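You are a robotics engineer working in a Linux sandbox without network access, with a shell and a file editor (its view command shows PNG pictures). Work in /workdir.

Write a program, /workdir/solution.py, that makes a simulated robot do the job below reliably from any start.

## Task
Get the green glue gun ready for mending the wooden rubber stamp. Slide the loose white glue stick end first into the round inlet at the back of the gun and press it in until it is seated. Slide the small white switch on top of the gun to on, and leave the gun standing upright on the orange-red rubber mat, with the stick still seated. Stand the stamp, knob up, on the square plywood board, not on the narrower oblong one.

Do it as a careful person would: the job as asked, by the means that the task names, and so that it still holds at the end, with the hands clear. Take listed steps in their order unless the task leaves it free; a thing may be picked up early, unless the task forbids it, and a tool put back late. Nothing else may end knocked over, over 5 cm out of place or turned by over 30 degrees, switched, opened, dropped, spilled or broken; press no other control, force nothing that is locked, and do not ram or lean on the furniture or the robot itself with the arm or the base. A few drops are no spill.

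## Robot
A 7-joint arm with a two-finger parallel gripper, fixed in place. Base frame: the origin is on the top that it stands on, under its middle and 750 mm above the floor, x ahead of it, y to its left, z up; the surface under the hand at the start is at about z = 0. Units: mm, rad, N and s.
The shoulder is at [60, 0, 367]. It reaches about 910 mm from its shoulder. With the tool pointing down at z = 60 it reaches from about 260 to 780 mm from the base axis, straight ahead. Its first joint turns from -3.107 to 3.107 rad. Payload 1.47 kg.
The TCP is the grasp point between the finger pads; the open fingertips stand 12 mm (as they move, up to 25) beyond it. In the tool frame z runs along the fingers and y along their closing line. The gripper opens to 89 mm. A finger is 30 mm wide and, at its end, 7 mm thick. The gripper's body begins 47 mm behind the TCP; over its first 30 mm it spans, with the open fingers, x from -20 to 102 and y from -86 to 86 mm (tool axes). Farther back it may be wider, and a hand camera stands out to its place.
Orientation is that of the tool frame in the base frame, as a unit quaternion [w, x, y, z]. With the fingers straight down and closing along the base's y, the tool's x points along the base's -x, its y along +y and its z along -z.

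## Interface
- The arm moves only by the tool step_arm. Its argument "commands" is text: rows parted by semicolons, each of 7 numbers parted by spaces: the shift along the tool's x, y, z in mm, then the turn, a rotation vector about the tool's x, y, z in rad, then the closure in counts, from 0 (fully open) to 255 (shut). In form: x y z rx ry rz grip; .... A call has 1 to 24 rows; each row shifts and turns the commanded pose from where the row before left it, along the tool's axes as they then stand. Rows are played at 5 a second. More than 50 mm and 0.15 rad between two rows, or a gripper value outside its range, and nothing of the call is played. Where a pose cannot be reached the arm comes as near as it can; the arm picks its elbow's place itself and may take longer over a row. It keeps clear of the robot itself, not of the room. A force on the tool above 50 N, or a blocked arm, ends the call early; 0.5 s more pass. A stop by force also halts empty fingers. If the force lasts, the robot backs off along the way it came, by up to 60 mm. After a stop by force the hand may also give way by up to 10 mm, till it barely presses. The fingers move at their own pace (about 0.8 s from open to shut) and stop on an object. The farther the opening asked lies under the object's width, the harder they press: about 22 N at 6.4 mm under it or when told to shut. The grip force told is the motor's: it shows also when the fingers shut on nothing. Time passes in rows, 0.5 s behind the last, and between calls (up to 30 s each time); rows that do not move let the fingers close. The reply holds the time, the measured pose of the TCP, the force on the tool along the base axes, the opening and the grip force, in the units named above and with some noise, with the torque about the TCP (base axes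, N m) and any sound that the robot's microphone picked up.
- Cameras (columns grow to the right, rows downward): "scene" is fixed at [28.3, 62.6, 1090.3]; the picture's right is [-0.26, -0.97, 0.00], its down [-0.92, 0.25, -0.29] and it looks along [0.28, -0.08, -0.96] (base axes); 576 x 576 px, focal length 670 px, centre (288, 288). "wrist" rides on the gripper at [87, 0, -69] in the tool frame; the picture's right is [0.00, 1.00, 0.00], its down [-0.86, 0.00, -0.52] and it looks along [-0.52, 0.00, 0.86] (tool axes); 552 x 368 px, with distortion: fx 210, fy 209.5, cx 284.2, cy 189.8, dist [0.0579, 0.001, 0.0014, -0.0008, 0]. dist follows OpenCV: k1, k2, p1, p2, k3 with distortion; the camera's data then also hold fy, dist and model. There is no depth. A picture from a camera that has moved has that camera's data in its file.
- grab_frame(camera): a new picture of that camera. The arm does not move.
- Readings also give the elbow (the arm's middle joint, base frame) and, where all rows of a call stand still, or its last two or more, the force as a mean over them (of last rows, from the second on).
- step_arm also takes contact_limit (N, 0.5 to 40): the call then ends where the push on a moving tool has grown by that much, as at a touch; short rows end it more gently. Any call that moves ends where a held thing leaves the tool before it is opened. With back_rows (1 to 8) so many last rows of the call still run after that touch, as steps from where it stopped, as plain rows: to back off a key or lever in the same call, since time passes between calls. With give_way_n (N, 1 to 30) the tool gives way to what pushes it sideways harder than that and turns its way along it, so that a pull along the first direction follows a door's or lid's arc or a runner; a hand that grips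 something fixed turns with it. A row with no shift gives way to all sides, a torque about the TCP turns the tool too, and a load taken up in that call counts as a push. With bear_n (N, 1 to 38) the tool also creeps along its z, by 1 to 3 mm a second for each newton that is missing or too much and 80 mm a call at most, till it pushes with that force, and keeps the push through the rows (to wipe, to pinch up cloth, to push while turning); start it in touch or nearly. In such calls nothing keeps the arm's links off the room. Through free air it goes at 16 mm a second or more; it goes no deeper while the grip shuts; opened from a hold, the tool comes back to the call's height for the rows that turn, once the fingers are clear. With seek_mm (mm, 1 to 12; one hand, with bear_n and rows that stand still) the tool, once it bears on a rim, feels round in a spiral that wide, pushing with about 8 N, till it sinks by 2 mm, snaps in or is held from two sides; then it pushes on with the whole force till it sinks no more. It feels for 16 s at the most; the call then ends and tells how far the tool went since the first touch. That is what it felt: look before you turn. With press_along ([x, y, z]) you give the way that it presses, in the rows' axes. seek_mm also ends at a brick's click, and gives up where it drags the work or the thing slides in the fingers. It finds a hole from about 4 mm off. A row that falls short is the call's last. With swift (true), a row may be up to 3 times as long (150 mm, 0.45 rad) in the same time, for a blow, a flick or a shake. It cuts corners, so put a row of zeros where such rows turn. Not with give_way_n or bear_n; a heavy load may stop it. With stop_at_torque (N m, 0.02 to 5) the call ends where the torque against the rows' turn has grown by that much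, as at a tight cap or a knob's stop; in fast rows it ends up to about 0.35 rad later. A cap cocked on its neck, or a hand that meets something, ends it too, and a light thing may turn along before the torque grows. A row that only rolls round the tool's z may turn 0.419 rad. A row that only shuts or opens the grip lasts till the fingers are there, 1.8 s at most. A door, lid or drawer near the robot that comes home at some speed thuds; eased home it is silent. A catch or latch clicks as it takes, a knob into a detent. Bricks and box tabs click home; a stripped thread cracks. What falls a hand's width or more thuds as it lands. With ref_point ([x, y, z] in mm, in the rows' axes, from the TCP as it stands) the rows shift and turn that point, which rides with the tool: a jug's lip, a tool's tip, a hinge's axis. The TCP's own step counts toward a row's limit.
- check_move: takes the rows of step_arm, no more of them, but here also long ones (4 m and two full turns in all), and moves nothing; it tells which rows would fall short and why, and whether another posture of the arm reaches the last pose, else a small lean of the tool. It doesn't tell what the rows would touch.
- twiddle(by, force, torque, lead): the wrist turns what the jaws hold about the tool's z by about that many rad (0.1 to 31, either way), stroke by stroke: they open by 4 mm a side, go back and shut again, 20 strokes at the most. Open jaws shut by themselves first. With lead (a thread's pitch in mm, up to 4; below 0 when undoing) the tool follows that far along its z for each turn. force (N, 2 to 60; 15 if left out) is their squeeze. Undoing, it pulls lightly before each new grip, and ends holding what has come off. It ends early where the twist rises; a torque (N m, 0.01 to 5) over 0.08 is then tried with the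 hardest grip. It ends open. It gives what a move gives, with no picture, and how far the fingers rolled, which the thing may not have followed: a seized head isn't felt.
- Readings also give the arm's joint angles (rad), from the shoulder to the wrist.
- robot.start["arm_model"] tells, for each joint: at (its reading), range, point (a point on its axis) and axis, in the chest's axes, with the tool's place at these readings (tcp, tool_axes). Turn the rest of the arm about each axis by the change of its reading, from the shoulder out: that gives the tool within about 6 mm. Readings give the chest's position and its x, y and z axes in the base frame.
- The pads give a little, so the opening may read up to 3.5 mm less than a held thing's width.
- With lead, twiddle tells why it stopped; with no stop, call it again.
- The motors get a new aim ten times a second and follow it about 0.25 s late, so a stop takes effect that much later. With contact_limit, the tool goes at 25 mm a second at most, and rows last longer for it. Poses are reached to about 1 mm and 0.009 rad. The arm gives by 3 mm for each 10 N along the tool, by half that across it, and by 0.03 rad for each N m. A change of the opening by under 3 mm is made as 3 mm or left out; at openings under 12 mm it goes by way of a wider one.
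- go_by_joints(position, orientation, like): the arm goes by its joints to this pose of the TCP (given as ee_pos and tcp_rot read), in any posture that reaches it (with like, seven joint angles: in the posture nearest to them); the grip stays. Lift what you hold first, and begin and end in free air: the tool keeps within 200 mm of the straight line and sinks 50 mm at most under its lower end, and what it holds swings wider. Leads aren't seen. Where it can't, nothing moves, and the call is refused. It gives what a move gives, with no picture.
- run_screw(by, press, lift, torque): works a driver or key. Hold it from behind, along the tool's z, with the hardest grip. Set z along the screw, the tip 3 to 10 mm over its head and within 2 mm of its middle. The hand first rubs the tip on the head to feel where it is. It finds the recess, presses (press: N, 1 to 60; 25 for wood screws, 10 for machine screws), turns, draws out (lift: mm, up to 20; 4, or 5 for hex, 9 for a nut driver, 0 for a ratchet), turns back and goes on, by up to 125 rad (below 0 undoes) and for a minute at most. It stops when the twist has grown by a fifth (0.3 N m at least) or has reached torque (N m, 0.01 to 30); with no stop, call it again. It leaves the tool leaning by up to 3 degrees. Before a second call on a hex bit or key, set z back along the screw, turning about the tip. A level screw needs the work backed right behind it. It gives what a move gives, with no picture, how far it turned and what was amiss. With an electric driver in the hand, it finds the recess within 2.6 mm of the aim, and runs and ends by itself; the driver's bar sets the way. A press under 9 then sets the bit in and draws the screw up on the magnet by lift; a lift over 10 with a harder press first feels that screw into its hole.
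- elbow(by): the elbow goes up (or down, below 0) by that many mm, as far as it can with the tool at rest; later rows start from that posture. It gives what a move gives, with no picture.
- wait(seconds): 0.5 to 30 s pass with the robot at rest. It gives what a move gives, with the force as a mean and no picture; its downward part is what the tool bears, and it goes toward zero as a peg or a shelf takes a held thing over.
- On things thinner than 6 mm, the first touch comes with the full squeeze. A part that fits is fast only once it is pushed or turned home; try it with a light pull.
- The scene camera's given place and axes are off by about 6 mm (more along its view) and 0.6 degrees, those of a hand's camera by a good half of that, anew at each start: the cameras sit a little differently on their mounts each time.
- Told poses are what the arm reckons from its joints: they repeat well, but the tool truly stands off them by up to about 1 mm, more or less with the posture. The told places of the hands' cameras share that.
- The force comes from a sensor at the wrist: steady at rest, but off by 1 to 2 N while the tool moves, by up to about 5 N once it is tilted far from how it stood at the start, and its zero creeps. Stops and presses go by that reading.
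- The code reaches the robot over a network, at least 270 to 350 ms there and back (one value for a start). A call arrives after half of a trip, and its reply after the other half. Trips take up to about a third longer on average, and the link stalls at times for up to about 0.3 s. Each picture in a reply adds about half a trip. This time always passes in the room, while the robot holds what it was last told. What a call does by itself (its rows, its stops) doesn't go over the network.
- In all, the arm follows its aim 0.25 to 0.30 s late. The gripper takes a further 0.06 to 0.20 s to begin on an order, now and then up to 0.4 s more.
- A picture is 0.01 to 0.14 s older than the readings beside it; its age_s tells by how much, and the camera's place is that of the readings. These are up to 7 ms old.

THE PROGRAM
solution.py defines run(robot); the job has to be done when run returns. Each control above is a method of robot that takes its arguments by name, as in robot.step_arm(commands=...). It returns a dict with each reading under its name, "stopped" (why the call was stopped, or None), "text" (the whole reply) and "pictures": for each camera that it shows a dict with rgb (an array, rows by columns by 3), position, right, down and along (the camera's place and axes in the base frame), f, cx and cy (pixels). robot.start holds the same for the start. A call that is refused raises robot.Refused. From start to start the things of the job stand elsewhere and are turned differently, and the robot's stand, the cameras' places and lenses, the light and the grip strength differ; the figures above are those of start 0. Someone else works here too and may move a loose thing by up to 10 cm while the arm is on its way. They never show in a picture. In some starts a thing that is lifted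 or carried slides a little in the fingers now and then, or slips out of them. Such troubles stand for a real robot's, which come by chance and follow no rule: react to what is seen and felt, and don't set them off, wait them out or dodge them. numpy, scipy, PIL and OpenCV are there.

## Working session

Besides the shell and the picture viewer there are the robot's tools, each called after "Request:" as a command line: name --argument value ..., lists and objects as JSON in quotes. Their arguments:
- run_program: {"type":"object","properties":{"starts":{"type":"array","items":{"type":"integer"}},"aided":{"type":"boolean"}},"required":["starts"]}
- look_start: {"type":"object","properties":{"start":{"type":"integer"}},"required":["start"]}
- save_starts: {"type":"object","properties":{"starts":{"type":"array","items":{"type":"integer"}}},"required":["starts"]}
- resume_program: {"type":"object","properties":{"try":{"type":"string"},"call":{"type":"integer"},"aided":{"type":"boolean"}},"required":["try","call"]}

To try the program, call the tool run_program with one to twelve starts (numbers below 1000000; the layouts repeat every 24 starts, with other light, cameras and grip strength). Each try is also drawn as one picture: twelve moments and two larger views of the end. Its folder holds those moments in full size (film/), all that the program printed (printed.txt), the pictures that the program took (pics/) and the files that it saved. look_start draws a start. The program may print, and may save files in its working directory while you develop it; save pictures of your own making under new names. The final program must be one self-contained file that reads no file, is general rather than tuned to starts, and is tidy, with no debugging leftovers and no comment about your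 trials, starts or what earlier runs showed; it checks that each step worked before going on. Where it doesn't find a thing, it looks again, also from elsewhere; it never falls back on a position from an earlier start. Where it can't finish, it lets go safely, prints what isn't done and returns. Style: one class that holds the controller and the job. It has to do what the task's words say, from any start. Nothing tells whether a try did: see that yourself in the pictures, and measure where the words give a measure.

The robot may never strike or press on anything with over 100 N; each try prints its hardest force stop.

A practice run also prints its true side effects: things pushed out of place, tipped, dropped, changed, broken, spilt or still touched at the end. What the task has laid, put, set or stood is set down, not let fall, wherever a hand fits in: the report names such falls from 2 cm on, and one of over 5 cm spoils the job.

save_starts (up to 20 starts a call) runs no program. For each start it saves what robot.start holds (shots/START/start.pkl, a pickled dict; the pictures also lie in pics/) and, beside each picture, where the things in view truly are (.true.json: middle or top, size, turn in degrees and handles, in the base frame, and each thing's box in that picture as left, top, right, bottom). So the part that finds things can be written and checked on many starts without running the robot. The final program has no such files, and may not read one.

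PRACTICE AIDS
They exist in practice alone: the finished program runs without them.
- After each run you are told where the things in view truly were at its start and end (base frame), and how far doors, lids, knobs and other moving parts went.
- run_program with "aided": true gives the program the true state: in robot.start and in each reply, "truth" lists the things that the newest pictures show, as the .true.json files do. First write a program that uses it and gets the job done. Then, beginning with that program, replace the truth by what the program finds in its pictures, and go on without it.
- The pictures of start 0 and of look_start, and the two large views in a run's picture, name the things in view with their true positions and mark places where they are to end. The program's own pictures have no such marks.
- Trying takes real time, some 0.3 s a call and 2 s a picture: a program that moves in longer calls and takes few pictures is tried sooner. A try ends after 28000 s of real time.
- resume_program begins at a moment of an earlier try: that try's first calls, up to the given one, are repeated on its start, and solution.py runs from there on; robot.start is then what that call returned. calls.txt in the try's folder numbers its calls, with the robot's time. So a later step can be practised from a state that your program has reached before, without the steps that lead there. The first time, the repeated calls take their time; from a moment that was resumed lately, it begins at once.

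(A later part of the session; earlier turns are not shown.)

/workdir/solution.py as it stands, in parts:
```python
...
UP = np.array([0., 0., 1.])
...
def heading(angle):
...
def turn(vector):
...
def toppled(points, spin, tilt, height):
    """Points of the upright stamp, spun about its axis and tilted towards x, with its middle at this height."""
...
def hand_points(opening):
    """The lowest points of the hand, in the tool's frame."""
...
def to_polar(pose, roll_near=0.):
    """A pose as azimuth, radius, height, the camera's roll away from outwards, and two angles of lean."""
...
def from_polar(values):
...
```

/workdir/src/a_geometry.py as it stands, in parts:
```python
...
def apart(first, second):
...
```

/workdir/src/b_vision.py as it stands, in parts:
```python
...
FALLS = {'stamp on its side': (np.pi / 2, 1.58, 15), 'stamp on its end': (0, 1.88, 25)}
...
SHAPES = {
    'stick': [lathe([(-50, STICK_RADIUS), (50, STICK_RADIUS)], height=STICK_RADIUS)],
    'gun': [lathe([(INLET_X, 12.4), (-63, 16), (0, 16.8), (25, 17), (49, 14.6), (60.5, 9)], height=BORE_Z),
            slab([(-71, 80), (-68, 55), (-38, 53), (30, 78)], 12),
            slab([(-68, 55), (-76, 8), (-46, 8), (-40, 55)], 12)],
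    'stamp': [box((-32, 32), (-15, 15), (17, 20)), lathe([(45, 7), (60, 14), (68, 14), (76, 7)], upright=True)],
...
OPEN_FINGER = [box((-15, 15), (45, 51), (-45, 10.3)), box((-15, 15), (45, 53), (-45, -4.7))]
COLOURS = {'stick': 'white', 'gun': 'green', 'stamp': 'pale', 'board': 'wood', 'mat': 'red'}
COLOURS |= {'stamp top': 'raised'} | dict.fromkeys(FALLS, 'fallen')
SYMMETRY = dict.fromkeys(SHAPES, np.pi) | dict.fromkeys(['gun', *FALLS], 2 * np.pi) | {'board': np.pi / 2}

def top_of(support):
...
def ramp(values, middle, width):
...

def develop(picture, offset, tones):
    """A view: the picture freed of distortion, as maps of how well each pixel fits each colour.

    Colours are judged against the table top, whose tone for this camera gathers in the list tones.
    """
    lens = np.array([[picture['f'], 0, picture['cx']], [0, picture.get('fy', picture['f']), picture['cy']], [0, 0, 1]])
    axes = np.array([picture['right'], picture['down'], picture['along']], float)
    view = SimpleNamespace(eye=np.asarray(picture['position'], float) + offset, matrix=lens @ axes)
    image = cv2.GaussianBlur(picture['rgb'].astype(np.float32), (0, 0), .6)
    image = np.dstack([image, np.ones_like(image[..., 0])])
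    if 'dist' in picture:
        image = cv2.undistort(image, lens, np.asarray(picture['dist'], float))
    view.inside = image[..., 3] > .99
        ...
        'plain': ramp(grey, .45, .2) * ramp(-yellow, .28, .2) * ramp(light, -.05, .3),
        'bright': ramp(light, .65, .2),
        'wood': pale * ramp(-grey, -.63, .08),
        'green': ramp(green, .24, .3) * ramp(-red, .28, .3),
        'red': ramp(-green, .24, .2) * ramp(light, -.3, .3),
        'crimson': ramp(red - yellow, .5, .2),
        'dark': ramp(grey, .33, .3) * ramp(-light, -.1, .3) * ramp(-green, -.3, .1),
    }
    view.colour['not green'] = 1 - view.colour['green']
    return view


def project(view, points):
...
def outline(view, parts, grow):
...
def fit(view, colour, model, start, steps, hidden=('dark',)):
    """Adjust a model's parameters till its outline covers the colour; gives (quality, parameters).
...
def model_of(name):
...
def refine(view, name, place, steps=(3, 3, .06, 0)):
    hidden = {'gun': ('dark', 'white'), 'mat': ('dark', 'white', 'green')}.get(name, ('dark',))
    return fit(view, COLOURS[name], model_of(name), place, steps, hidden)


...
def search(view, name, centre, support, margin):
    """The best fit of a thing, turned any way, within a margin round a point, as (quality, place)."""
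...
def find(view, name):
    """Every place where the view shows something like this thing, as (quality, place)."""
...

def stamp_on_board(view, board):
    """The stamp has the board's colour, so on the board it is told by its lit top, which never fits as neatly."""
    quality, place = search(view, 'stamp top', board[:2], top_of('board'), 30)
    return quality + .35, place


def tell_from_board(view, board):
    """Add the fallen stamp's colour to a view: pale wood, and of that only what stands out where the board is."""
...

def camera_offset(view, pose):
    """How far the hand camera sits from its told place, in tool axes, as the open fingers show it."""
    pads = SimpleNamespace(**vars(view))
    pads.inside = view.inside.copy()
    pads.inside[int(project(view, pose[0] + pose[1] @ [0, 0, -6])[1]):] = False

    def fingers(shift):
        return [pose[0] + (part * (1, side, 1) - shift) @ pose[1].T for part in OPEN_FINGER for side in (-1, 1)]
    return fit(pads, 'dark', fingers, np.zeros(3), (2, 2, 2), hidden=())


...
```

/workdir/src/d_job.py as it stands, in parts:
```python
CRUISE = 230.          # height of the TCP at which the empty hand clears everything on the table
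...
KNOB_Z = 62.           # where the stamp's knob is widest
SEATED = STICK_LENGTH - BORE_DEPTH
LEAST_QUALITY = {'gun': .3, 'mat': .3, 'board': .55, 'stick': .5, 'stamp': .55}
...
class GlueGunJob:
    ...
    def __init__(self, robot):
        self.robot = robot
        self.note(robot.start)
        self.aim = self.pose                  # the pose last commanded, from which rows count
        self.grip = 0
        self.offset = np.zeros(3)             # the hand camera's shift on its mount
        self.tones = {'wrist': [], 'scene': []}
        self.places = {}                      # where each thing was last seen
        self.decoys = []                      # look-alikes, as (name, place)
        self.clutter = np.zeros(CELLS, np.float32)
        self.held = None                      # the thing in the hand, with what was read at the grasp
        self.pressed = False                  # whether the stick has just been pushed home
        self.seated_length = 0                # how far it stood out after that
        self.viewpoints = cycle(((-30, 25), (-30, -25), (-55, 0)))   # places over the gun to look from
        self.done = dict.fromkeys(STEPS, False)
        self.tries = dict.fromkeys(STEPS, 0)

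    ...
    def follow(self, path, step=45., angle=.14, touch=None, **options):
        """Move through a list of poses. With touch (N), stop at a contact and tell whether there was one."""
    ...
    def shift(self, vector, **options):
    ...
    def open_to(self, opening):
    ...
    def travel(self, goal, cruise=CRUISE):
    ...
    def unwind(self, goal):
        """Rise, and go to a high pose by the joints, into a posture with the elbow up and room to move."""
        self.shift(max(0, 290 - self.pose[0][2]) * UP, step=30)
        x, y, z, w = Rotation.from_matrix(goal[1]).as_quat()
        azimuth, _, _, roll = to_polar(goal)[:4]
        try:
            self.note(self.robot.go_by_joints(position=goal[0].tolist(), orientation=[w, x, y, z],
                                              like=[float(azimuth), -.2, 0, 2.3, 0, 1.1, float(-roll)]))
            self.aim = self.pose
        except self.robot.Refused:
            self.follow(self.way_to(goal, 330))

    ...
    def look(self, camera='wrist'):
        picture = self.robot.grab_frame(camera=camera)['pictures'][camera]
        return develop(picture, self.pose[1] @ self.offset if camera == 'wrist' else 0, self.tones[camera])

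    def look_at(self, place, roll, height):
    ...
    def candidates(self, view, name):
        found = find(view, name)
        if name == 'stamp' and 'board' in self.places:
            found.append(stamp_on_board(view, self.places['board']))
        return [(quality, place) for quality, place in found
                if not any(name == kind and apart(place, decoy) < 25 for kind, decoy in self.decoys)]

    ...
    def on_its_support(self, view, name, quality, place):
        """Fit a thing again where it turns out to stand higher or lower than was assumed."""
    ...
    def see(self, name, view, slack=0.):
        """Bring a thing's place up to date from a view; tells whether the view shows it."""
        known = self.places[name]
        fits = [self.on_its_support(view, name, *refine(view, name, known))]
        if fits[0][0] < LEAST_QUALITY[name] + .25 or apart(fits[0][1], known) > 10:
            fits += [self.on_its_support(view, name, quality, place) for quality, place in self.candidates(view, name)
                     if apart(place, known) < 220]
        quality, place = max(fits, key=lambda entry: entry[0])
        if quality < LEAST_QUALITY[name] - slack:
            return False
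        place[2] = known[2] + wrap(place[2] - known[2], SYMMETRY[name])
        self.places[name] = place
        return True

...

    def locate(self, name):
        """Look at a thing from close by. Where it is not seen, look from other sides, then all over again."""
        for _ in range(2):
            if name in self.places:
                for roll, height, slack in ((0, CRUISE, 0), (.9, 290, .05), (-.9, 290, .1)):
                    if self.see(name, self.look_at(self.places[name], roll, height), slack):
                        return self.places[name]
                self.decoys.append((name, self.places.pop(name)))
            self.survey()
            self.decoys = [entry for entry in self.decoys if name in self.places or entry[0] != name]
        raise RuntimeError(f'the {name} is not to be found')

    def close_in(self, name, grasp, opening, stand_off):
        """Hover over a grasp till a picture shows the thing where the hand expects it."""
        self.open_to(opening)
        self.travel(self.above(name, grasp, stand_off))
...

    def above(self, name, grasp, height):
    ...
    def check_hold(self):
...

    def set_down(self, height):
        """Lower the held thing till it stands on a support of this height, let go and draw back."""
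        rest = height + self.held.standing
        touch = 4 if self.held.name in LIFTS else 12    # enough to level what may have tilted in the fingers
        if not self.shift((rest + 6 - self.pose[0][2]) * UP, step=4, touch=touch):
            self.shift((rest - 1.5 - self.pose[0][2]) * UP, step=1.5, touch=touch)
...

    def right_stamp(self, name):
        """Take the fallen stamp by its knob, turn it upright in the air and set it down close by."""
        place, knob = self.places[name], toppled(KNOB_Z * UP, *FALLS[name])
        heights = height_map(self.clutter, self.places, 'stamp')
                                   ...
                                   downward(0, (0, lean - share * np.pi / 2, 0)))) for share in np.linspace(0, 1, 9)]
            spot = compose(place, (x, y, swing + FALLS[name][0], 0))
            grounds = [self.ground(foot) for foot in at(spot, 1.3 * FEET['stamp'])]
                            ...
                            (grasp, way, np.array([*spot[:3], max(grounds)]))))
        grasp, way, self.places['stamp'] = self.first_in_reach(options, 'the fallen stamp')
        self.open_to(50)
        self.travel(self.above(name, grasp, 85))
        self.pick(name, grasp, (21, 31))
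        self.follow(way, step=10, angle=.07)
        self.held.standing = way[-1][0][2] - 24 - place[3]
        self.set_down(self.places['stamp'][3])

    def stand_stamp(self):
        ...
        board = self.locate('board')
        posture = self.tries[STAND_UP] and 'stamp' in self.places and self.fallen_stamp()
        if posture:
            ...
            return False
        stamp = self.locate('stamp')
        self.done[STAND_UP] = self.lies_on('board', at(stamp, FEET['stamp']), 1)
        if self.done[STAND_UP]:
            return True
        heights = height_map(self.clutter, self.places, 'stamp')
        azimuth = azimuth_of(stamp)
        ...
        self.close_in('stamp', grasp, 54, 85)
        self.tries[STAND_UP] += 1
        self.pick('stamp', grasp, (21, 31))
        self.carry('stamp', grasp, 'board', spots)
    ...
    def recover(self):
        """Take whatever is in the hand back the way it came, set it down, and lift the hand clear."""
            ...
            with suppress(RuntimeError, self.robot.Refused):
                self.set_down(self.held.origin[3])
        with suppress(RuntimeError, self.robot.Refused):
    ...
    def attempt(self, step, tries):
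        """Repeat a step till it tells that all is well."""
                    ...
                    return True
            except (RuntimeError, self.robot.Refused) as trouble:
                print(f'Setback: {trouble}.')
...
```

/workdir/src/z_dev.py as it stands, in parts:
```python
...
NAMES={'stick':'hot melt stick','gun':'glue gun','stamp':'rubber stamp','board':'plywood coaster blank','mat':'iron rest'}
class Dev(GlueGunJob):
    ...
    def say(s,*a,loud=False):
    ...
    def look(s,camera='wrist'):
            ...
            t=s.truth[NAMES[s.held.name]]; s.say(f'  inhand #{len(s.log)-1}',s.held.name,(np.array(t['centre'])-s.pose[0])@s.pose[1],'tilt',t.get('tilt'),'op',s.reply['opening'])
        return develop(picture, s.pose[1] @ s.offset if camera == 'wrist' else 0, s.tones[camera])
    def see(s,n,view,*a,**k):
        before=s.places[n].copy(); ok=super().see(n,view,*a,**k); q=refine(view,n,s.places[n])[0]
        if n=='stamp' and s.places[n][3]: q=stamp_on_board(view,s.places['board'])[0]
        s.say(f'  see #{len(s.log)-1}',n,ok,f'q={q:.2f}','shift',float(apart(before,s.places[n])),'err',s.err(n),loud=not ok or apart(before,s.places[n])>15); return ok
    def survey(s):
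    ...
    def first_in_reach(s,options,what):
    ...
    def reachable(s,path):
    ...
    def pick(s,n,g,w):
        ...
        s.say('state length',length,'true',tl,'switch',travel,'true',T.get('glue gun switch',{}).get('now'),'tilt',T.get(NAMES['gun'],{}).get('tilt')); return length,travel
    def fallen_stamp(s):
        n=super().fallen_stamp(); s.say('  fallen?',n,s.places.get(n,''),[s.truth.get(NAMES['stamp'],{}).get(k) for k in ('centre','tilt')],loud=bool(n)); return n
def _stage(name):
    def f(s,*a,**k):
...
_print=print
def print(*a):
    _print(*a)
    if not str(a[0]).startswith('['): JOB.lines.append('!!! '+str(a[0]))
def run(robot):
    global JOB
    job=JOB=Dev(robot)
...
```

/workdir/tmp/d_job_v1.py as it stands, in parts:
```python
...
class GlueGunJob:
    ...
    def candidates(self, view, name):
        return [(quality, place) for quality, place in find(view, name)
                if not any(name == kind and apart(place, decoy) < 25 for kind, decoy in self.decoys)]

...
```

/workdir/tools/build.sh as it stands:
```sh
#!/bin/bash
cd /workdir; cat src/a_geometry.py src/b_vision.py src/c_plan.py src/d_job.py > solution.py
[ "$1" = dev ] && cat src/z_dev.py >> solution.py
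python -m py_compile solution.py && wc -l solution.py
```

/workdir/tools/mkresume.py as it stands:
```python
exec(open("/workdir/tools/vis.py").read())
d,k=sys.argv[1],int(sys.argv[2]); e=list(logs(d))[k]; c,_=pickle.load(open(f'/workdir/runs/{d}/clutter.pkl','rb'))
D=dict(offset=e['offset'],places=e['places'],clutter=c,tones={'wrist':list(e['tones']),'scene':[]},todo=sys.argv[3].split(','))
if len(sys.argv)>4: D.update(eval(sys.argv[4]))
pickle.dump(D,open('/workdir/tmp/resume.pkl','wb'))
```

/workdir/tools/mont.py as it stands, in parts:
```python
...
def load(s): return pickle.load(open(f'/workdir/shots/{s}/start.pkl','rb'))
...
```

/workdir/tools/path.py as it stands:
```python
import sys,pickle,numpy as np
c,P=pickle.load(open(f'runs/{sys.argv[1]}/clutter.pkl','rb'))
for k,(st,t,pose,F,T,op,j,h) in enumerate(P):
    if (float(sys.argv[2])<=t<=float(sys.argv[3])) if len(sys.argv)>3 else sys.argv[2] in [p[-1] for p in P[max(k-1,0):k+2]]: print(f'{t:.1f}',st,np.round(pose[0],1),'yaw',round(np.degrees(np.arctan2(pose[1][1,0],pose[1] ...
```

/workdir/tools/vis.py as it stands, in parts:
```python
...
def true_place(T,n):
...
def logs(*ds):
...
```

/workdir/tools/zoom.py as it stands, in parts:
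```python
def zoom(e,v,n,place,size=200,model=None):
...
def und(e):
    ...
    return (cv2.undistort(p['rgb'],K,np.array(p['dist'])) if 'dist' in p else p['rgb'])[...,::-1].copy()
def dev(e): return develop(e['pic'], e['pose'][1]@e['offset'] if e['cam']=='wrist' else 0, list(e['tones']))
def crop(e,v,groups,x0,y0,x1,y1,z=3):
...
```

Request:
run_program --starts '[0,3,4,7,8,10]' --aided true

```text
start 0: the program ran to its end; ended at 169 s after 110 calls; force stops 0; side effects: none; picture: runs/033_start0/film.png
truly, at the start (base frame, mm): hot melt stick middle [318.0, 78.0, 5.0], turned -135.0 degrees; glue gun inlet top [472.0, -164.0, 95.0], turned 120.0 degrees; glue gun switch middle [507.0, -173.0, 117.0], slid to 0.0 (shut 0.0, open 9.0); rubber stamp middle [154.0, 327.0, 38.0], turned 56.0 degrees; plywood coaster blank middle [479.0, 204.0, 3.0], turned 72.0 degrees; glue gun middle [454.0, -159.0, 56.0], turned 165.0 degrees; iron rest top [187.0, -189.0, 6.0], turned 43.0 degrees; glue drip tile middle [503.0, 8.0, 3.0], turned 49.0 degrees; dryer switch middle [647.0, 53.0, 58.0], slid to 0.0 (shut 0.0, open 9.0); craft dryer middle [665.0, 71.0, 27.0], turned 45.0 degrees; flat paste brush middle [547.0, 301.0, 87.0], turned 45.0 degrees
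truly, at the end (base frame, mm): hot melt stick middle [318.0, 78.0, 5.0], turned -135.0 degrees; glue gun inlet top [472.0, -164.0, 95.0], turned 120.0 degrees; glue gun switch middle [507.0, -173.0, 117.0], slid to 0.0 (shut 0.0, open 9.0); rubber stamp middle [476.0, 205.0, 43.0], turned 4.0 degrees; plywood coaster blank middle [479.0, 204.0, 3.0], turned 72.0 degrees; glue gun middle [454.0, -159.0, 56.0], turned 165.0 degrees; iron rest top [187.0, -189.0, 6.0], turned 43.0 degrees; flat paste brush middle [547.0, 301.0, 87.0], turned 45.0 degrees; brush pot middle [566.0, 283.0, 40.0], turned 45.0 degrees; glue drip tile middle [503.0, 8.0, 3.0], turned 49.0 degrees; dryer switch middle [647.0, 53.0, 58.0], slid to 0.0 (shut 0.0, open 9.0); glue pump middle [698.0, 335.0, 166.0], slid to -0.0 (shut 0.0, open 13.0); blank gift card middle [332.0, 403.0, 0.0], its own corners [[324.0, 329.0, 0.0], [400.0, 431.0, 0.0], [340.0, 477.0, 0.0], [263.0, 375.0, 0.0]], 100% lying open; plywood offcut middle [470.0, 399.0, 2.0], turned 131.0 degrees; craft dryer middle [665.0, 71.0, 27.0], turned 45.0 degrees; glue gun trigger middle [465.0, -162.0, 56.0], slid to -0.0 (shut 0.0, open 13.0)
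truly, parts that move: glue gun switch slides from 0 (shut) to 9 (open) mm: 0 at the start, 0 to 0 on the way, 0 at the end; dryer switch slides from 0 (shut) to 9 (open) mm: 0 at the start, 0 to 0 on the way, 0 at the end; glue pump slides from 0 (shut) to 13 (open) mm: -0 at the start, -0 to -0 on the way, -0 at the end; glue gun trigger slides from 0 (shut) to 13 (open) mm: -0 at the start, -0 to -0 on the way, -0 at the end
[73] TIP at [381.9 229.8 102.8] 0.7
Setback: the stamp has slipped out of the fingers.
[106]   see #15 stamp True q=0.81 shift 44.8 err [ 2.2  0.8 -0.6]
True

start 3: the program ran to its end; ended at 198 s after 136 calls; force stops 0; side effects: none; picture: runs/033_start3/film.png
truly, at the start (base frame, mm): hot melt stick middle [280.0, -220.0, 5.0], turned 180.0 degrees; glue gun inlet top [150.0, -378.0, 95.0], turned 63.0 degrees; glue gun switch middle [118.0, -360.0, 117.0], slid to 0.0 (shut 0.0, open 9.0); rubber stamp middle [502.0, -142.0, 38.0], turned -26.0 degrees; plywood coaster blank middle [420.0, -252.0, 3.0], turned 52.0 degrees; glue gun middle [166.0, -387.0, 56.0], turned -29.0 degrees; iron rest top [-4.0, -220.0, 6.0], turned 98.0 degrees; glue drip tile middle [362.0, -400.0, 3.0], turned 4.0 degrees
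truly, at the end (base frame, mm): hot melt stick middle [280.0, -220.0, 5.0], turned 180.0 degrees; glue gun inlet top [150.0, -378.0, 95.0], turned 63.0 degrees; glue gun switch middle [118.0, -360.0, 117.0], slid to 0.0 (shut 0.0, open 9.0); rubber stamp middle [417.0, -252.0, 43.0], turned -54.0 degrees; plywood coaster blank middle [419.0, -252.0, 3.0], turned 52.0 degrees; glue gun middle [166.0, -387.0, 56.0], turned -29.0 degrees; flat paste brush middle [605.0, -224.0, 87.0], turned 0.0 degrees; glue gun trigger middle [156.0, -381.0, 56.0], slid to -0.0 (shut 0.0, open 13.0); glue drip tile middle [362.0, -400.0, 3.0], turned 4.0 degrees; brush pot middle [600.0, -250.0, 40.0], turned 0.0 degrees; dryer switch middle [495.0, -470.0, 58.0], slid to 0.0 (shut 0.0, open 9.0); blank gift card middle [520.0, 0.0, 0.0], its own corners [[462.0, -46.0, 0.0], [588.0, -28.0, 0.0], [577.0, 47.0, 0.0], [451.0, 29.0, 0.0]], 100% lying open; plywood offcut middle [615.0, -100.0, 2.0], turned 86.0 degrees; craft dryer middle [520.0, -470.0, 27.0], turned 0.0 degrees
truly, parts that move: glue gun switch slides from 0 (shut) to 9 (open) mm: 0 at the start, 0 to 0 on the way, 0 at the end; dryer switch slides from 0 (shut) to 9 (open) mm: 0 at the start, 0 to 0 on the way, 0 at the end; glue gun trigger slides from 0 (shut) to 13 (open) mm: -0 at the start, -0 to -0 on the way, -0 at the end
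[61] TIP at [ 420.3 -252.1  103.4] 1.0
Setback: the stamp has slipped out of the fingers.
[88]   fallen? stamp on its side [ 486.7 -176.6    0.9    0. ] [[486.0, -178.0, 15.0], 91]
True

start 4: the program ran to its end; ended at 81 s after 64 calls; force stops 0; side effects: none; picture: runs/033_start4/film.png
truly, at the start (base frame, mm): hot melt stick middle [318.0, 78.0, 5.0], turned -135.0 degrees; glue gun inlet top [431.0, -173.0, 95.0], turned -166.0 degrees; glue gun switch middle [397.0, -185.0, 117.0], slid to 0.0 (shut 0.0, open 9.0); rubber stamp middle [194.0, 148.0, 38.0], turned -145.0 degrees; plywood coaster blank middle [198.0, 325.0, 3.0], turned 9.0 degrees; glue gun middle [448.0, -166.0, 56.0], turned 19.0 degrees; glue drip tile middle [503.0, 8.0, 3.0], turned 49.0 degrees; dryer switch middle [647.0, 53.0, 58.0], slid to 0.0 (shut 0.0, open 9.0); craft dryer middle [665.0, 71.0, 27.0], turned 45.0 degrees
truly, at the end (base frame, mm): hot melt stick middle [318.0, 78.0, 5.0], turned -135.0 degrees; glue gun inlet top [431.0, -173.0, 95.0], turned -166.0 degrees; glue gun switch middle [397.0, -185.0, 117.0], slid to 0.0 (shut 0.0, open 9.0); rubber stamp middle [246.0, 221.0, 38.0], turned -140.0 degrees; plywood coaster blank middle [198.0, 325.0, 3.0], turned 9.0 degrees; glue gun middle [448.0, -166.0, 56.0], turned 19.0 degrees; iron rest top [156.0, -227.0, 6.0], turned 122.0 degrees; blank gift card middle [332.0, 403.0, 0.0], its own corners [[324.0, 329.0, 0.0], [400.0, 431.0, 0.0], [340.0, 477.0, 0.0], [263.0, 375.0, 0.0]], 100% lying open; ribbon reel middle [-57.0, 240.0, 8.0], turned 5.0 degrees; plywood offcut middle [470.0, 399.0, 2.0], turned 131.0 degrees; flat paste brush middle [547.0, 301.0, 87.0], turned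 45.0 degrees; grey mug middle [-93.0, 384.0, 51.0], turned 71.0 degrees; ribbon reel middle [-134.0, 191.0, 8.0], turned 45.0 degrees; glue drip tile middle [503.0, 8.0, 3.0], turned 49.0 degrees; brush pot middle [566.0, 283.0, 40.0], turned 45.0 degrees; scrap bowl middle [354.0, 566.0, 26.0], turned 45.0 degrees
truly, parts that move: glue gun switch slides from 0 (shut) to 9 (open) mm: 0 at the start, 0 to 0 on the way, 0 at the end; dryer switch slides from 0 (shut) to 9 (open) mm: 0 at the start, 0 to 0 on the way, 0 at the end; glue gun trigger slides from 0 (shut) to 13 (open) mm: -0 at the start, -0 to -0 on the way, -0 at the end; glue pump slides from 0 (shut) to 13 (open) mm: -0 at the start, -0 to -0 on the way, -0 at the end
[56] TIP at [208.3 194.9 103.4] 0.3
Setback: the arm stopped short: out of reach.
Setback: the arm stopped short: out of reach.
Setback: the arm stopped short: out of reach.
Setback: the arm stopped short: out of reach.
Setback: the arm stopped short: out of reach.
Setback: the arm stopped short: out of reach.
False

start 7: the program ran to its end; ended at 153 s after 111 calls; force stops 0; side effects: none; picture: runs/033_start7/film.png
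truly, at the start (base frame, mm): hot melt stick middle [270.0, -120.0, 5.0], turned -90.0 degrees; glue gun inlet top [539.0, -252.0, 95.0], turned 163.0 degrees; glue gun switch middle [504.0, -243.0, 117.0], slid to 0.0 (shut 0.0, open 9.0); rubber stamp middle [338.0, 15.0, 38.0], turned 111.0 degrees; plywood coaster blank middle [200.0, 24.0, 3.0], turned -118.0 degrees; glue gun middle [558.0, -256.0, 56.0], turned -15.0 degrees; iron rest top [235.0, -368.0, 6.0], turned -171.0 degrees; silicone iron rest middle [235.0, -368.0, 3.0], turned -171.0 degrees
truly, at the end (base frame, mm): hot melt stick middle [270.0, -120.0, 5.0], turned -90.0 degrees; glue gun inlet top [539.0, -252.0, 95.0], turned 163.0 degrees; glue gun switch middle [504.0, -243.0, 117.0], slid to 0.0 (shut 0.0, open 9.0); rubber stamp middle [201.0, 24.0, 43.0], turned 111.0 degrees; plywood coaster blank middle [200.0, 24.0, 3.0], turned -118.0 degrees; glue gun middle [558.0, -256.0, 56.0], turned -15.0 degrees; iron rest top [235.0, -368.0, 6.0], turned -171.0 degrees; dryer switch middle [520.0, 95.0, 58.0], slid to 0.0 (shut 0.0, open 9.0); flat paste brush middle [274.0, 200.0, 87.0], turned 90.0 degrees; glue pump middle [356.0, 330.0, 166.0], slid to -0.0 (shut 0.0, open 13.0); craft dryer middle [520.0, 120.0, 27.0], turned 90.0 degrees; glue drip tile middle [450.0, -38.0, 3.0], turned 94.0 degrees; brush pot middle [300.0, 200.0, 40.0], turned 90.0 degrees; glue pump bottle middle [370.0, 330.0, 67.0], turned -90.0 degrees; glue gun trigger middle [546.0, -254.0, 56.0], slid to -0.0 (shut 0.0, open 13.0); plywood offcut middle [150.0, 215.0, 2.0], turned 176.0 degrees
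truly, parts that move: glue gun switch slides from 0 (shut) to 9 (open) mm: 0 at the start, 0 to 0 on the way, 0 at the end; glue gun trigger slides from 0 (shut) to 13 (open) mm: -0 at the start, -0 to -0 on the way, -0 at the end; dryer switch slides from 0 (shut) to 9 (open) mm: 0 at the start, 0 to 0 on the way, 0 at the end; glue pump slides from 0 (shut) to 13 (open) mm: -0 at the start, -0 to -0 on the way, -0 at the end; ink pad lid turns from 0 (shut) to 180 (open) degrees: 180 at the start, 180 to 180 on the way, 180 at the end
[55] TIP at [276.7  23.5 101.2] 0.5
Setback: the arm stopped short: out of reach.
True

start 8: the program ran to its end; ended at 163 s after 116 calls; force stops 0; side effects: none; picture: runs/033_start8/film.png
truly, at the start (base frame, mm): hot melt stick middle [177.0, -205.0, 5.0], turned -135.0 degrees; glue gun inlet top [237.0, -491.0, 95.0], turned 143.0 degrees; glue gun switch middle [259.0, -519.0, 117.0], slid to 0.0 (shut 0.0, open 9.0); rubber stamp middle [269.0, -231.0, 38.0], turned -133.0 degrees; plywood coaster blank middle [279.0, -36.0, 3.0], turned -90.0 degrees; glue gun middle [224.0, -477.0, 56.0], turned 129.0 degrees; iron rest top [-6.0, -362.0, 6.0], turned 176.0 degrees; dryer switch middle [506.0, -230.0, 58.0], slid to 0.0 (shut 0.0, open 9.0); glue drip tile middle [362.0, -274.0, 3.0], turned 49.0 degrees
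truly, at the end (base frame, mm): hot melt stick middle [177.0, -205.0, 5.0], turned -135.0 degrees; glue gun inlet top [237.0, -491.0, 95.0], turned 143.0 degrees; glue gun switch middle [259.0, -519.0, 117.0], slid to 0.0 (shut 0.0, open 9.0); rubber stamp middle [278.0, -35.0, 43.0], turned -95.0 degrees; plywood coaster blank middle [279.0, -36.0, 3.0], turned -90.0 degrees; glue gun middle [224.0, -477.0, 56.0], turned 129.0 degrees; iron rest top [-6.0, -362.0, 6.0], turned 176.0 degrees; glue pump middle [556.0, 52.0, 166.0], slid to -0.0 (shut 0.0, open 13.0); flat paste brush middle [406.0, 18.0, 87.0], turned 45.0 degrees; brush pot middle [424.0, 0.0, 40.0], turned 45.0 degrees; glue pump bottle middle [566.0, 42.0, 67.0], turned -135.0 degrees; dryer switch middle [506.0, -230.0, 58.0], slid to 0.0 (shut 0.0, open 9.0); craft dryer middle [523.0, -212.0, 27.0], turned 45.0 degrees; plywood offcut middle [329.0, 117.0, 2.0], turned 131.0 degrees; glue drip tile middle [362.0, -274.0, 3.0], turned 49.0 degrees; blank gift card middle [190.0, 120.0, 0.0], its own corners [[182.0, 47.0, 0.0], [259.0, 148.0, 0.0], [198.0, 194.0, 0.0], [122.0, 92.0, 0.0]], 100% lying open
truly, parts that move: glue gun switch slides from 0 (shut) to 9 (open) mm: 0 at the start, 0 to 0 on the way, 0 at the end; dryer switch slides from 0 (shut) to 9 (open) mm: 0 at the start, 0 to 0 on the way, 0 at the end; glue pump slides from 0 (shut) to 13 (open) mm: -0 at the start, -0 to -0 on the way, -0 at the end; glue gun trigger slides from 0 (shut) to 13 (open) mm: -0 at the start, -0 to -0 on the way, -0 at the end
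[64] TIP at [278.4 -37.  102.9] 1.0
Setback: the arm stopped short: out of reach.
True

start 10: the program ran to its end; ended at 149 s after 106 calls; force stops 0; side effects: none; picture: runs/033_start10/film.png
truly, at the start (base frame, mm): hot melt stick middle [318.0, 78.0, 5.0], turned -135.0 degrees; glue gun inlet top [429.0, -96.0, 95.0], turned -76.0 degrees; glue gun switch middle [442.0, -130.0, 117.0], slid to 0.0 (shut 0.0, open 9.0); rubber stamp middle [187.0, 323.0, 38.0], turned 84.0 degrees; plywood coaster blank middle [436.0, 97.0, 3.0], turned 51.0 degrees; glue gun middle [422.0, -78.0, 56.0], turned 111.0 degrees; iron rest top [232.0, -204.0, 6.0], turned -134.0 degrees; dryer switch middle [647.0, 53.0, 58.0], slid to 0.0 (shut 0.0, open 9.0); glue drip tile middle [503.0, 8.0, 3.0], turned 49.0 degrees
truly, at the end (base frame, mm): hot melt stick middle [318.0, 78.0, 5.0], turned -135.0 degrees; glue gun inlet top [429.0, -96.0, 95.0], turned -76.0 degrees; glue gun switch middle [442.0, -130.0, 117.0], slid to 0.0 (shut 0.0, open 9.0); rubber stamp middle [398.0, 61.0, 43.0], turned 41.0 degrees; plywood coaster blank middle [437.0, 97.0, 3.0], turned 51.0 degrees; glue gun middle [422.0, -78.0, 56.0], turned 111.0 degrees; iron rest top [232.0, -204.0, 6.0], turned -134.0 degrees; glue drip tile middle [503.0, 8.0, 3.0], turned 49.0 degrees; dryer switch middle [647.0, 53.0, 58.0], slid to 0.0 (shut 0.0, open 9.0); flat paste brush middle [547.0, 301.0, 87.0], turned 45.0 degrees; craft dryer middle [665.0, 71.0, 27.0], turned 45.0 degrees; brush pot middle [566.0, 283.0, 40.0], turned 45.0 degrees
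truly, parts that move: glue gun switch slides from 0 (shut) to 9 (open) mm: 0 at the start, 0 to 0 on the way, 0 at the end; dryer switch slides from 0 (shut) to 9 (open) mm: 0 at the start, 0 to 0 on the way, 0 at the end; glue gun trigger slides from 0 (shut) to 13 (open) mm: -0 at the start, -0 to -0 on the way, -0 at the end; glue pump slides from 0 (shut) to 13 (open) mm: -0 at the start, -0 to -0 on the way, -0 at the end
[72] TIP at [437.2  96.8 102.9] 1.0
Setback: the stamp has slipped out of the fingers.
[103]   see #15 stamp False q=-0.51 shift 0.0 err [ 53.5   1.2 -11.9]
[107]   see #16 stamp False q=-0.64 shift 0.0 err [ 53.5   1.2 -11.9]
[113]   see #17 stamp True q=0.58 shift 33.9 err [ 26.9 -19.7 -74. ]
[120]   see #18 stamp True q=0.38 shift 89.2 err [ 67.1 -99.3 -81.7]
Setback: the stamp is no longer where it was.
[141]   see #23 stamp False q=0.28 shift 0.0 err [ 67.1 -99.3 -81.7]
[145]   see #24 stamp True q=0.51 shift 92.8 err [ 47.7  -8.6 -64. ]
True
```

```bash
cd /workdir && tail -22 runs/033_start4/dev.txt | cut -c1-260; python3 tools/path.py 033_start4 55 82 | cut -c1-120; cat > tmp/a.py <<'E'
exec(open("/workdir/tools/vis.py").read()); exec(open('/workdir/tools/zoom.py').read())
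L=list(logs('033_start10')); ims=[]
print(L[14]['truth']['rubber stamp'])
for k in (12,13,14,15,16,17,24):
    e=L[k]; v=dev(e); tell_from_board(v,e['places']['board']); p=project(v,np.array([410,70,15.]))
    u=und(e); x,y=p.astype(int); 
    def c(im):
        im=cv2.copyMakeBorder(im,80,80,80,80,0); return cv2.resize(im[y+10:y+150,x+10:x+150],None,fx=1.5,fy=1.5,interpolation=cv2.INTER_CUBIC)
    g=lambda n:c(cv2.cvtColor(np.uint8(v.colour[n]*255),cv2.COLOR_GRAY2BGR))
    ims.append(np.vstack([c(u),g('raised'),g('fallen')]))
cv2.imwrite('tmp/f.png',np.hstack(ims))
E
python3 tmp/a.py
```

```text
!!! Setback: the arm stopped short: out of reach.
[74] > recover
[74]   unwind [ 0.9 -0.5 -0.2  3.2 -2.2  0.2  2.6]
[75]    reply [208.  194.7 153.6] F [-1.3, 0.0, -0.2] op 49.9 None ["out of reach, approached as far as the arm can: row 1 (row 1: the arm would meet the robot's body; short by 27.0 mm and 0.0 rad)"]
[75] > stand_stamp
[75]   unwind [ 0.9 -0.5 -0.2  3.2 -2.2  0.2  2.6]
[76]    reply [208.1 194.7 153.6] F [-1.2, 0.1, -0.2] op 49.9 None ["out of reach, approached as far as the arm can: row 1 (row 1: the arm would meet the robot's body; short by 27.0 mm and 0.0 rad)"]
!!! Setback: the arm stopped short: out of reach.
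[76] > recover
[76]   unwind [ 0.9 -0.5 -0.2  3.2 -2.2  0.2  2.6]
[78]    reply [208.1 194.7 153.6] F [-1.2, 0.1, -0.2] op 49.9 None ["out of reach, approached as far as the arm can: row 1 (row 1: the arm would meet the robot's body; short by 27.0 mm and 0.0 rad)"]
[78] > stand_stamp
[78]   unwind [ 0.9 -0.5 -0.2  3.2 -2.2  0.2  2.6]
[79]    reply [208.  194.7 153.6] F [-1.2, 0.1, -0.2] op 49.9 None ["out of reach, approached as far as the arm can: row 1 (row 1: the arm would meet the robot's body; short by 27.0 mm and 0.0 rad)"]
!!! Setback: the arm stopped short: out of reach.
[79] > recover
[79]   unwind [ 0.9 -0.5 -0.2  3.2 -2.2  0.2  2.6]
[80]    reply [208.1 194.7 153.6] F [-1.2, 0.1, -0.2] op 49.9 None ["out of reach, approached as far as the arm can: row 1 (row 1: the arm would meet the robot's body; short by 27.0 mm and 0.0 rad)"]
[80] > recover
[80]   unwind [ 0.9 -0.5 -0.2  3.2 -2.2  0.2  2.6]
[81]    reply [208.  194.7 153.6] F [-1.3, 0.1, -0.3] op 49.9 None ["out of reach, approached as far as the arm can: row 1 (row 1: the arm would meet the robot's body; short by 27.0 mm and 0.0 rad)"]
!!! False
55.9 stand_stamp [208.3 194.9 103.4] yaw 16 F [-0.2, 0.3, -0.2] T(tool) [-0.06  0.01 -0.01] 27.6 stamp
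61.0 stand_stamp [207.5 195.5 102.9] yaw 13 F [-1.0, -0.1, -0.5] T(tool) [-0.05  0.15 -0.  ] 27.6 stamp
62.7 stand_stamp [208.2 195.3 102.9] yaw 13 F [-1.2, 0.0, 0.0] T(tool) [-0.05  0.17 -0.01] 49.9 None
64.4 stand_stamp [208.3 195.3 102.9] yaw 13 F [-1.1, 0.0, 0.0] T(tool) [-0.05  0.16 -0.01] 49.9 None
65.5 stand_stamp [207.9 195.1 124.3] yaw 13 F [-1.1, -0.3, -0.3] T(tool) [ 0.    0.18 -0.  ] 49.9 None
67.5 recover [208.  194.7 153.7] yaw 12 F [-1.0, -0.1, -0.4] T(tool) [-0.03  0.19 -0.  ] 49.9 None
68.9 stand_stamp [208.  194.7 153.6] yaw 13 F [-1.3, 0.0, -0.2] T(tool) [-0.05  0.19 -0.  ] 49.9 None
70.0 recover [208.  194.7 153.6] yaw 13 F [-1.3, 0.0, -0.4] T(tool) [-0.04  0.21 -0.  ] 49.9 None
71.6 stand_stamp [208.  194.7 153.6] yaw 13 F [-1.3, 0.0, -0.3] T(tool) [-0.04  0.21 -0.  ] 49.9 None
72.6 recover [208.  194.7 153.6] yaw 13 F [-1.2, 0.0, -0.3] T(tool) [-0.06  0.18 -0.  ] 49.9 None
74.0 stand_stamp [208.1 194.7 153.6] yaw 13 F [-1.3, 0.1, -0.3] T(tool) [-0.06  0.19 -0.01] 49.9 None
75.1 recover [208.  194.7 153.6] yaw 13 F [-1.3, 0.0, -0.2] T(tool) [-0.06  0.18 -0.  ] 49.9 None
76.5 stand_stamp [208.1 194.7 153.6] yaw 13 F [-1.2, 0.1, -0.2] T(tool) [-0.07  0.18 -0.01] 49.9 None
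77.7 recover [208.1 194.7 153.6] yaw 13 F [-1.2, 0.1, -0.2] T(tool) [-0.06  0.19 -0.01] 49.9 None
79.1 stand_stamp [208.  194.7 153.6] yaw 13 F [-1.2, 0.1, -0.2] T(tool) [-0.06  0.19  0.  ] 49.9 None
80.2 recover [208.1 194.7 153.6] yaw 13 F [-1.2, 0.1, -0.2] T(tool) [-0.07  0.18 -0.  ] 49.9 None
81.2 recover [208.  194.7 153.6] yaw 13 F [-1.3, 0.1, -0.3] T(tool) [-0.07  0.2  -0.01] 49.9 None
{'name': 'rubber stamp', 'centre': [398.0, 61.0, 43.0], 'size': [64.0, 30.0, 76.0], 'yaw': 41.0, 'tilt': 9, 'foot_top_z': [0.0, 86.0]}
```

View /workdir/tmp/f.png

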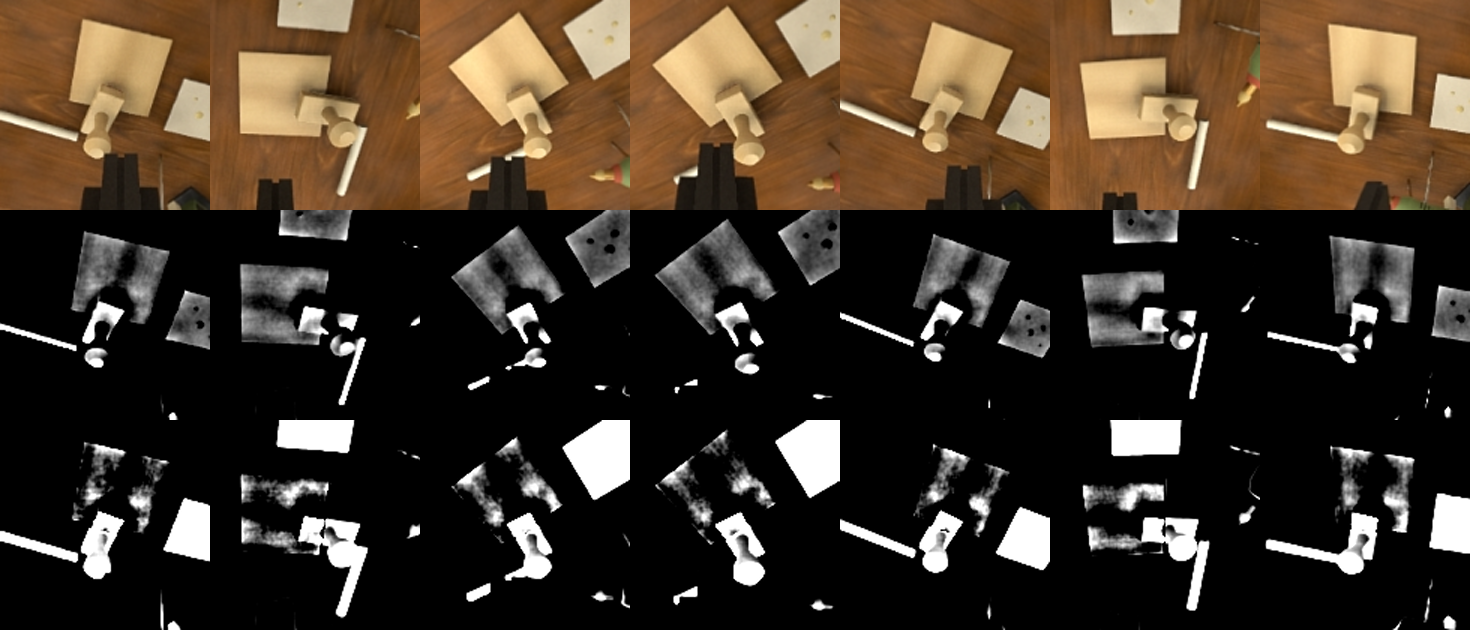

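```bash
cd /workdir && cat > tmp/collect.py <<'E'
exec(open("/workdir/tools/vis.py").read())
import os
S=[]
for d in sorted(glob.glob('runs/02[678]_*')+glob.glob('runs/03[0-9]_*')):
  d=os.path.basename(d)
  if not os.path.exists(f'runs/{d}/log.pkl'): continue
  n=0
  for e in logs(d):
    if e['cam']=='wrist' and e['name'] and not e['held'] and 'board' in e['places'] and e['pose'][0][2]>200 and apart(e['pose'][0],e['places']['board'])<110 and 'rubber stamp' in e['truth']:
        t=e['truth']['rubber stamp']; dist=apart(t['centre'],e['places']['board'])
        kind='on' if dist<25 and t['tilt']<3 else 'edge' if dist<80 and t['tilt']<20 else 'empty' if dist>100 else None
        if kind=='empty':
            n+=1
            if n>2: continue
        if kind: e['kind']=kind; e['name']=d[4:]+':'+e['name'].split(':')[1]; S.append(e)
pickle.dump(S,open('tmp/onboard.pkl','wb')); print({k:sum(e['kind']==k for e in S) for k in('on','edge','empty')})
E
python3 tmp/collect.py; cat > tmp/b.py <<'E'
exec(open("/workdir/tools/vis.py").read()); exec(open('/workdir/tools/zoom.py').read())
S=pickle.load(open('tmp/onboard.pkl','rb'))
SHAPES['B']=SHAPES['stamp top']; SHAPES['C']=SHAPES['stamp']; COLOURS.update(B='fallen',C='fallen')
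R={}
for e in S:
    v=dev(e); b=e['places']['board']; tell_from_board(v,b); t=true_place(e['truth'],'stamp')
    for n in ('stamp top','B','C'):
        q,p=search(v,n,b[:2],5,55); R.setdefault((n,e['kind']),[]).append((q,apart(p,t)))
for k,r in sorted(R.items()):
    r=np.array(r); print(k,np.percentile(r[:,0],[0,5,25,50,75,95,100]).round(2),'err>8:',int((r[:,1]>8).sum()),len(r))
E
python3 tmp/b.py
```

```text
{'on': 102, 'edge': 9, 'empty': 61}
('B', 'edge') [-0.24 -0.23  0.11  0.2   0.23  0.31  0.31] err>8: 2 9
('B', 'empty') [-0.59 -0.54 -0.36 -0.23 -0.08  0.06  0.2 ] err>8: 59 61
('B', 'on') [-0.43 -0.21  0.31  0.45  0.53  0.64  0.69] err>8: 17 102
('C', 'edge') [-0.24 -0.24 -0.19 -0.03  0.52  0.69  0.78] err>8: 6 9
('C', 'empty') [-0.7  -0.61 -0.49 -0.01  0.25  0.45  0.86] err>8: 58 61
('C', 'on') [-0.18  0.12  0.21  0.26  0.35  0.42  0.49] err>8: 36 102
('stamp top', 'edge') [0.02 0.07 0.17 0.28 0.33 0.37 0.38] err>8: 4 9
('stamp top', 'empty') [-0.35 -0.29 -0.23 -0.2  -0.1   0.    0.07] err>8: 59 61
('stamp top', 'on') [0.16 0.3  0.35 0.4  0.49 0.64 0.69] err>8: 0 102
```

```bash
cd /workdir && python3 - <<'E'
def rep(a,b):
    global s
    assert s.count(a)==1,(a,s.count(a)); s=s.replace(a,b)
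def cut(a,b,new=''):
    global s
    i=s.index(a); j=s.index(b,i); s=s[:i]+new+s[j:]
p='src/b_vision.py'; s=open(p).read()
cut("COLOURS = {'stick'","SYMMETRY =","""COLOURS = {'stick': 'white', 'gun': 'green', 'board': 'wood', 'mat': 'red', 'stamp top': 'raised'}
COLOURS |= dict.fromkeys(['stamp', *FALLS], 'stamp')
""")
cut("def stamp_on_board","def camera_offset")
rep('''def develop(picture, offset, tones):
    """A view: the picture freed of distortion, as maps of how well each pixel fits each colour.

    Colours are judged against the table top, whose tone for this camera gathers in the list tones.
''','''def develop(picture, offset, tones, board=None):
    """A view: the picture freed of distortion, as maps of how well each pixel fits each colour.

    Colours are judged against the table top, whose tone for this camera gathers in the list tones.
    The stamp has the board's colour, so at the board's place only what is lit and raised counts for it.
''')
rep('''    view.colour['not green'] = 1 - view.colour['green']
''','''    view.colour['not green'] = 1 - view.colour['green']
    on_board = outline(view, [] if board is None else model_of('board')(board), 1)
    view.colour['stamp'] = np.where(on_board, ramp(view.colour['raised'], .5, .3), pale)
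''')
rep('''    return fit(view, COLOURS[name], model_of(name), place, steps, hidden)
''','''    quality, place = fit(view, COLOURS[name], model_of(name), place, steps, hidden)
    return quality + .35 * (name == 'stamp top'), place    # light and shade never fit as neatly as a colour
''')
open(p,'w').write(s)

p='src/d_job.py'; s=open(p).read()
rep("        return develop(picture, self.pose[1] @ self.offset if camera == 'wrist' else 0, self.tones[camera])",
"""        offset = self.pose[1] @ self.offset if camera == 'wrist' else 0
        return develop(picture, offset, self.tones[camera], self.places.get('board'))""")
rep("""        found = find(view, name)
        if name == 'stamp' and 'board' in self.places:
            found.append(stamp_on_board(view, self.places['board']))
        return [(quality, place) for quality, place in found
""","""        return [(quality, place) for quality, place in find(view, name)
""")
rep("""        fits = [self.on_its_support(view, name, *refine(view, name, known))]
""","""        model = self.posture if name == 'stamp' else name
        fits = [self.on_its_support(view, model, *refine(view, model, known))]
""")
cut("    def locate(","    def close_in",'''    def see_stamp(self):
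        """Look at the stamp from three sides, for its place and its posture; tells whether the views agree on one."""
        last = self.places['stamp']
        views = [self.look_at(last, roll, 260) for roll in (.8, -.8, 0)]
        fits = []
        for view in views:
            hints = [(name, *hint) for name in ('stamp', *FALLS) for hint in find(view, name)]
            hints.append(('stamp top', *search(view, 'stamp top', self.places['board'][:2], top_of('board'), 60)))
            for name, quality, place in hints:
                if quality > .45 and apart(place, last) < 280:
                    place = self.on_its_support(view, name, quality, place)[1]
                    qualities, places = zip(*(refine(other, name, place) for other in views))
                    fits.append((np.median(qualities), name, np.median(places, axis=0)))
        fits = [entry for entry in fits if entry[0] > LEAST_QUALITY['stamp']]
        if fits:
            _, self.posture, self.places['stamp'] = max(fits, key=lambda entry: entry[0])
        return bool(fits)

    def locate(self, name):
        """Look at a thing from close by. Where it is not seen, look from other sides, then all over again."""
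        for _ in range(2):
            if name in self.places:
                if self.see_stamp() if name == 'stamp' else any(
                        self.see(name, self.look_at(self.places[name], roll, height), slack)
                        for roll, height, slack in ((0, CRUISE, 0), (.9, 290, .05), (-.9, 290, .1))):
                    return self.places[name]
                self.decoys.append((name, self.places.pop(name)))
            self.survey()
            self.decoys = [entry for entry in self.decoys if name in self.places or entry[0] != name]
        raise RuntimeError(f'the {name} is not to be found')

''')
cut("    def fallen_stamp","    def right_stamp")
rep("def right_stamp(self, name):","def right_stamp(self):")
rep("place, knob = self.places[name], toppled(KNOB_Z * UP, *FALLS[name])","place, fall = self.places['stamp'], FALLS[self.posture]\n        knob = toppled(KNOB_Z * UP, *fall)")
rep("swing + FALLS[name][0]","swing + fall[0]")
rep('''        grasp, way, self.places['stamp'] = self.first_in_reach(options, 'the fallen stamp')
        self.open_to(50)
        self.travel(self.above(name, grasp, 85))
        self.pick(name, grasp, (21, 31))
''','''        grasp, way, spot = self.first_in_reach(options, 'the fallen stamp')
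        self.open_to(50)
        self.travel(self.above('stamp', grasp, 85))
        self.pick('stamp', grasp, (21, 31))
''')
rep("        self.set_down(self.places['stamp'][3])\n","        self.places['stamp'] = spot\n        self.set_down(spot[3], LEVELLING)\n")
cut("        posture = self.tries[STAND_UP]","        self.done[STAND_UP] = self.lies_on","""        stamp = self.locate('stamp')
        if self.posture in FALLS:
            self.right_stamp()
            return False
""")
rep("        self.tries[STAND_UP] += 1\n","")
rep("    def set_down(self, height):","    def set_down(self, height, touch=4):")
cut("        touch = 4 if self.held","        if not self.shift((rest + 6")
rep("self.set_down(self.held.origin[3])","self.set_down(self.held.origin[3], LEVELLING)")
rep("SEATED = ","LEVELLING = 12.        # a push (N) that levels a thing which has tilted in the fingers\nSEATED = ")
rep("        self.decoys = []  ","        self.posture = 'stamp'                # the shape that fitted the stamp last\n        self.decoys = []  ")
rep('''        self.shift(max(0, 290 - self.pose[0][2]) * UP, step=30)
''','''        azimuth, radius, height, roll = to_polar(self.pose)[:4]
        rises = ((self.aim[0] + max(0, 290 - height) * UP, self.aim[1]),
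                 from_polar([azimuth, np.clip(radius, 320, 600), 290, roll, 0, 0]))
        self.follow([next((pose for pose in rises if self.reachable([pose])), self.aim)], step=30)
''')
rep("            except (RuntimeError, self.robot.Refused) as trouble:","            except Exception as trouble:")
open(p,'w').write(s)

p='src/z_dev.py'; s=open(p).read()
rep("else 0, s.tones[camera])","else 0, s.tones[camera], s.places.get('board'))")
cut("        if n=='stamp' and s.places[n][3]","        s.say(f'  see")
cut("    def fallen_stamp","def _stage(","""    def see_stamp(s):
        ok=super().see_stamp(); t=s.truth.get(NAMES['stamp'],{}); q=[round(float(refine(develop(e['pic'],e['pose'][1]@s.offset,list(e['tones']),s.places['board']),s.posture,s.places['stamp'])[0]),2) for e in s.log[-3:]]
        s.say(f'  see_stamp #{len(s.log)-1}',ok,s.posture,q,s.places['stamp'],t.get('centre'),t.get('tilt'),loud=not ok or s.posture in FALLS); return ok
""")
rep("    if not str(a[0]).startswith('['): JOB.lines.append('!!! '+str(a[0]))","""    if not str(a[0]).startswith('['): JOB.lines.append('!!! '+str(a[0]))
    import sys,traceback
    if sys.exc_info()[0] not in (None,RuntimeError): _print(traceback.format_exc()[-600:])""")
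open(p,'w').write(s)
s=open('tools/zoom.py').read(); s=s.replace("else 0, list(e['tones']))","else 0, list(e['tones']), e['places'].get('board'))"); open('tools/zoom.py','w').write(s)
E
cat > tools/dev_tip.py <<'E'
class Tip(Dev):
    n=0
    def has_slid(s,o):
        if s.held.name=='stamp' and s.n==0:
            rng=np.random.default_rng(int(abs(s.robot.start['ee_pos'][0])*10)+SEED)
            share=rng.choice([1,.85,.5,.7,.3]); g=s.held.origin; b=s.places['board']
            if apart(s.pose[0],b)<(1-share)*apart(g,b)+12:
                s.n=1; knob=s.aim[0]+17*s.aim[1][:,2]
                for k in rng.permutation([1,3,1,3,0,2]):
                    R=turn(heading(s.places['stamp'][2]+k*np.pi/2+np.pi/2)*(.75 if k%2 else 1.15))
                    pose=(knob+R@(s.aim[0]-knob)-(5*UP if k%2 else 0),R@s.aim[1])
                    if s.reachable([pose]) and (pose[0]+hand_points(50)@pose[1].T)[:,2].min()>35: break
                s.say('TIP at',s.pose[0],share,k,loud=True)
                s.follow([pose],step=10,angle=.07)
                h=s.held; s.held=None; s.open_to(50); s.follow([s.aim]*4); s.shift(50*UP); s.open_to(0); s.held=h; s.check_hold()
        return super().has_slid(o)
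SEED=2
def run(robot):
    global JOB
    job=JOB=Tip(robot)
    try: job.attempt(job.survey,3); job.attempt(job.stand_stamp,6); job.recover(); print(job.done[STAND_UP])
    finally:
        open('dev.txt','w').write('\n'.join(job.lines)+'\n'); pickle.dump(job.log,open('log.pkl','wb')); pickle.dump((job.clutter,job.path),open('clutter.pkl','wb'))
E
tools/build.sh dev; cat tools/dev_tip.py >> solution.py; cp solution.py tmp/tip_solution.py
python3 tools/mkresume.py 033_start10 12 stand_stamp; awk '$2>80 && $2<92' runs/033_start10/calls.txt | tr '\n' ';';  awk '$2>64 && $2<70' runs/033_start4/calls.txt | tr '\n' ';'; tools/build.sh dev
```

```text
1278 solution.py
55 80.3 s step_arm;56 82.0 s step_arm;57 84.0 s step_arm;58 86.4 s go_by_joints;59 86.8 s check_move;60 88.6 s step_arm;61 88.9 s grab_frame;62 89.5 s check_move;46 64.4 s step_arm;47 65.5 s step_arm;48 67.5 s step_arm;49 67.8 s check_move;50 68.9 s step_arm;1278 solution.py
```

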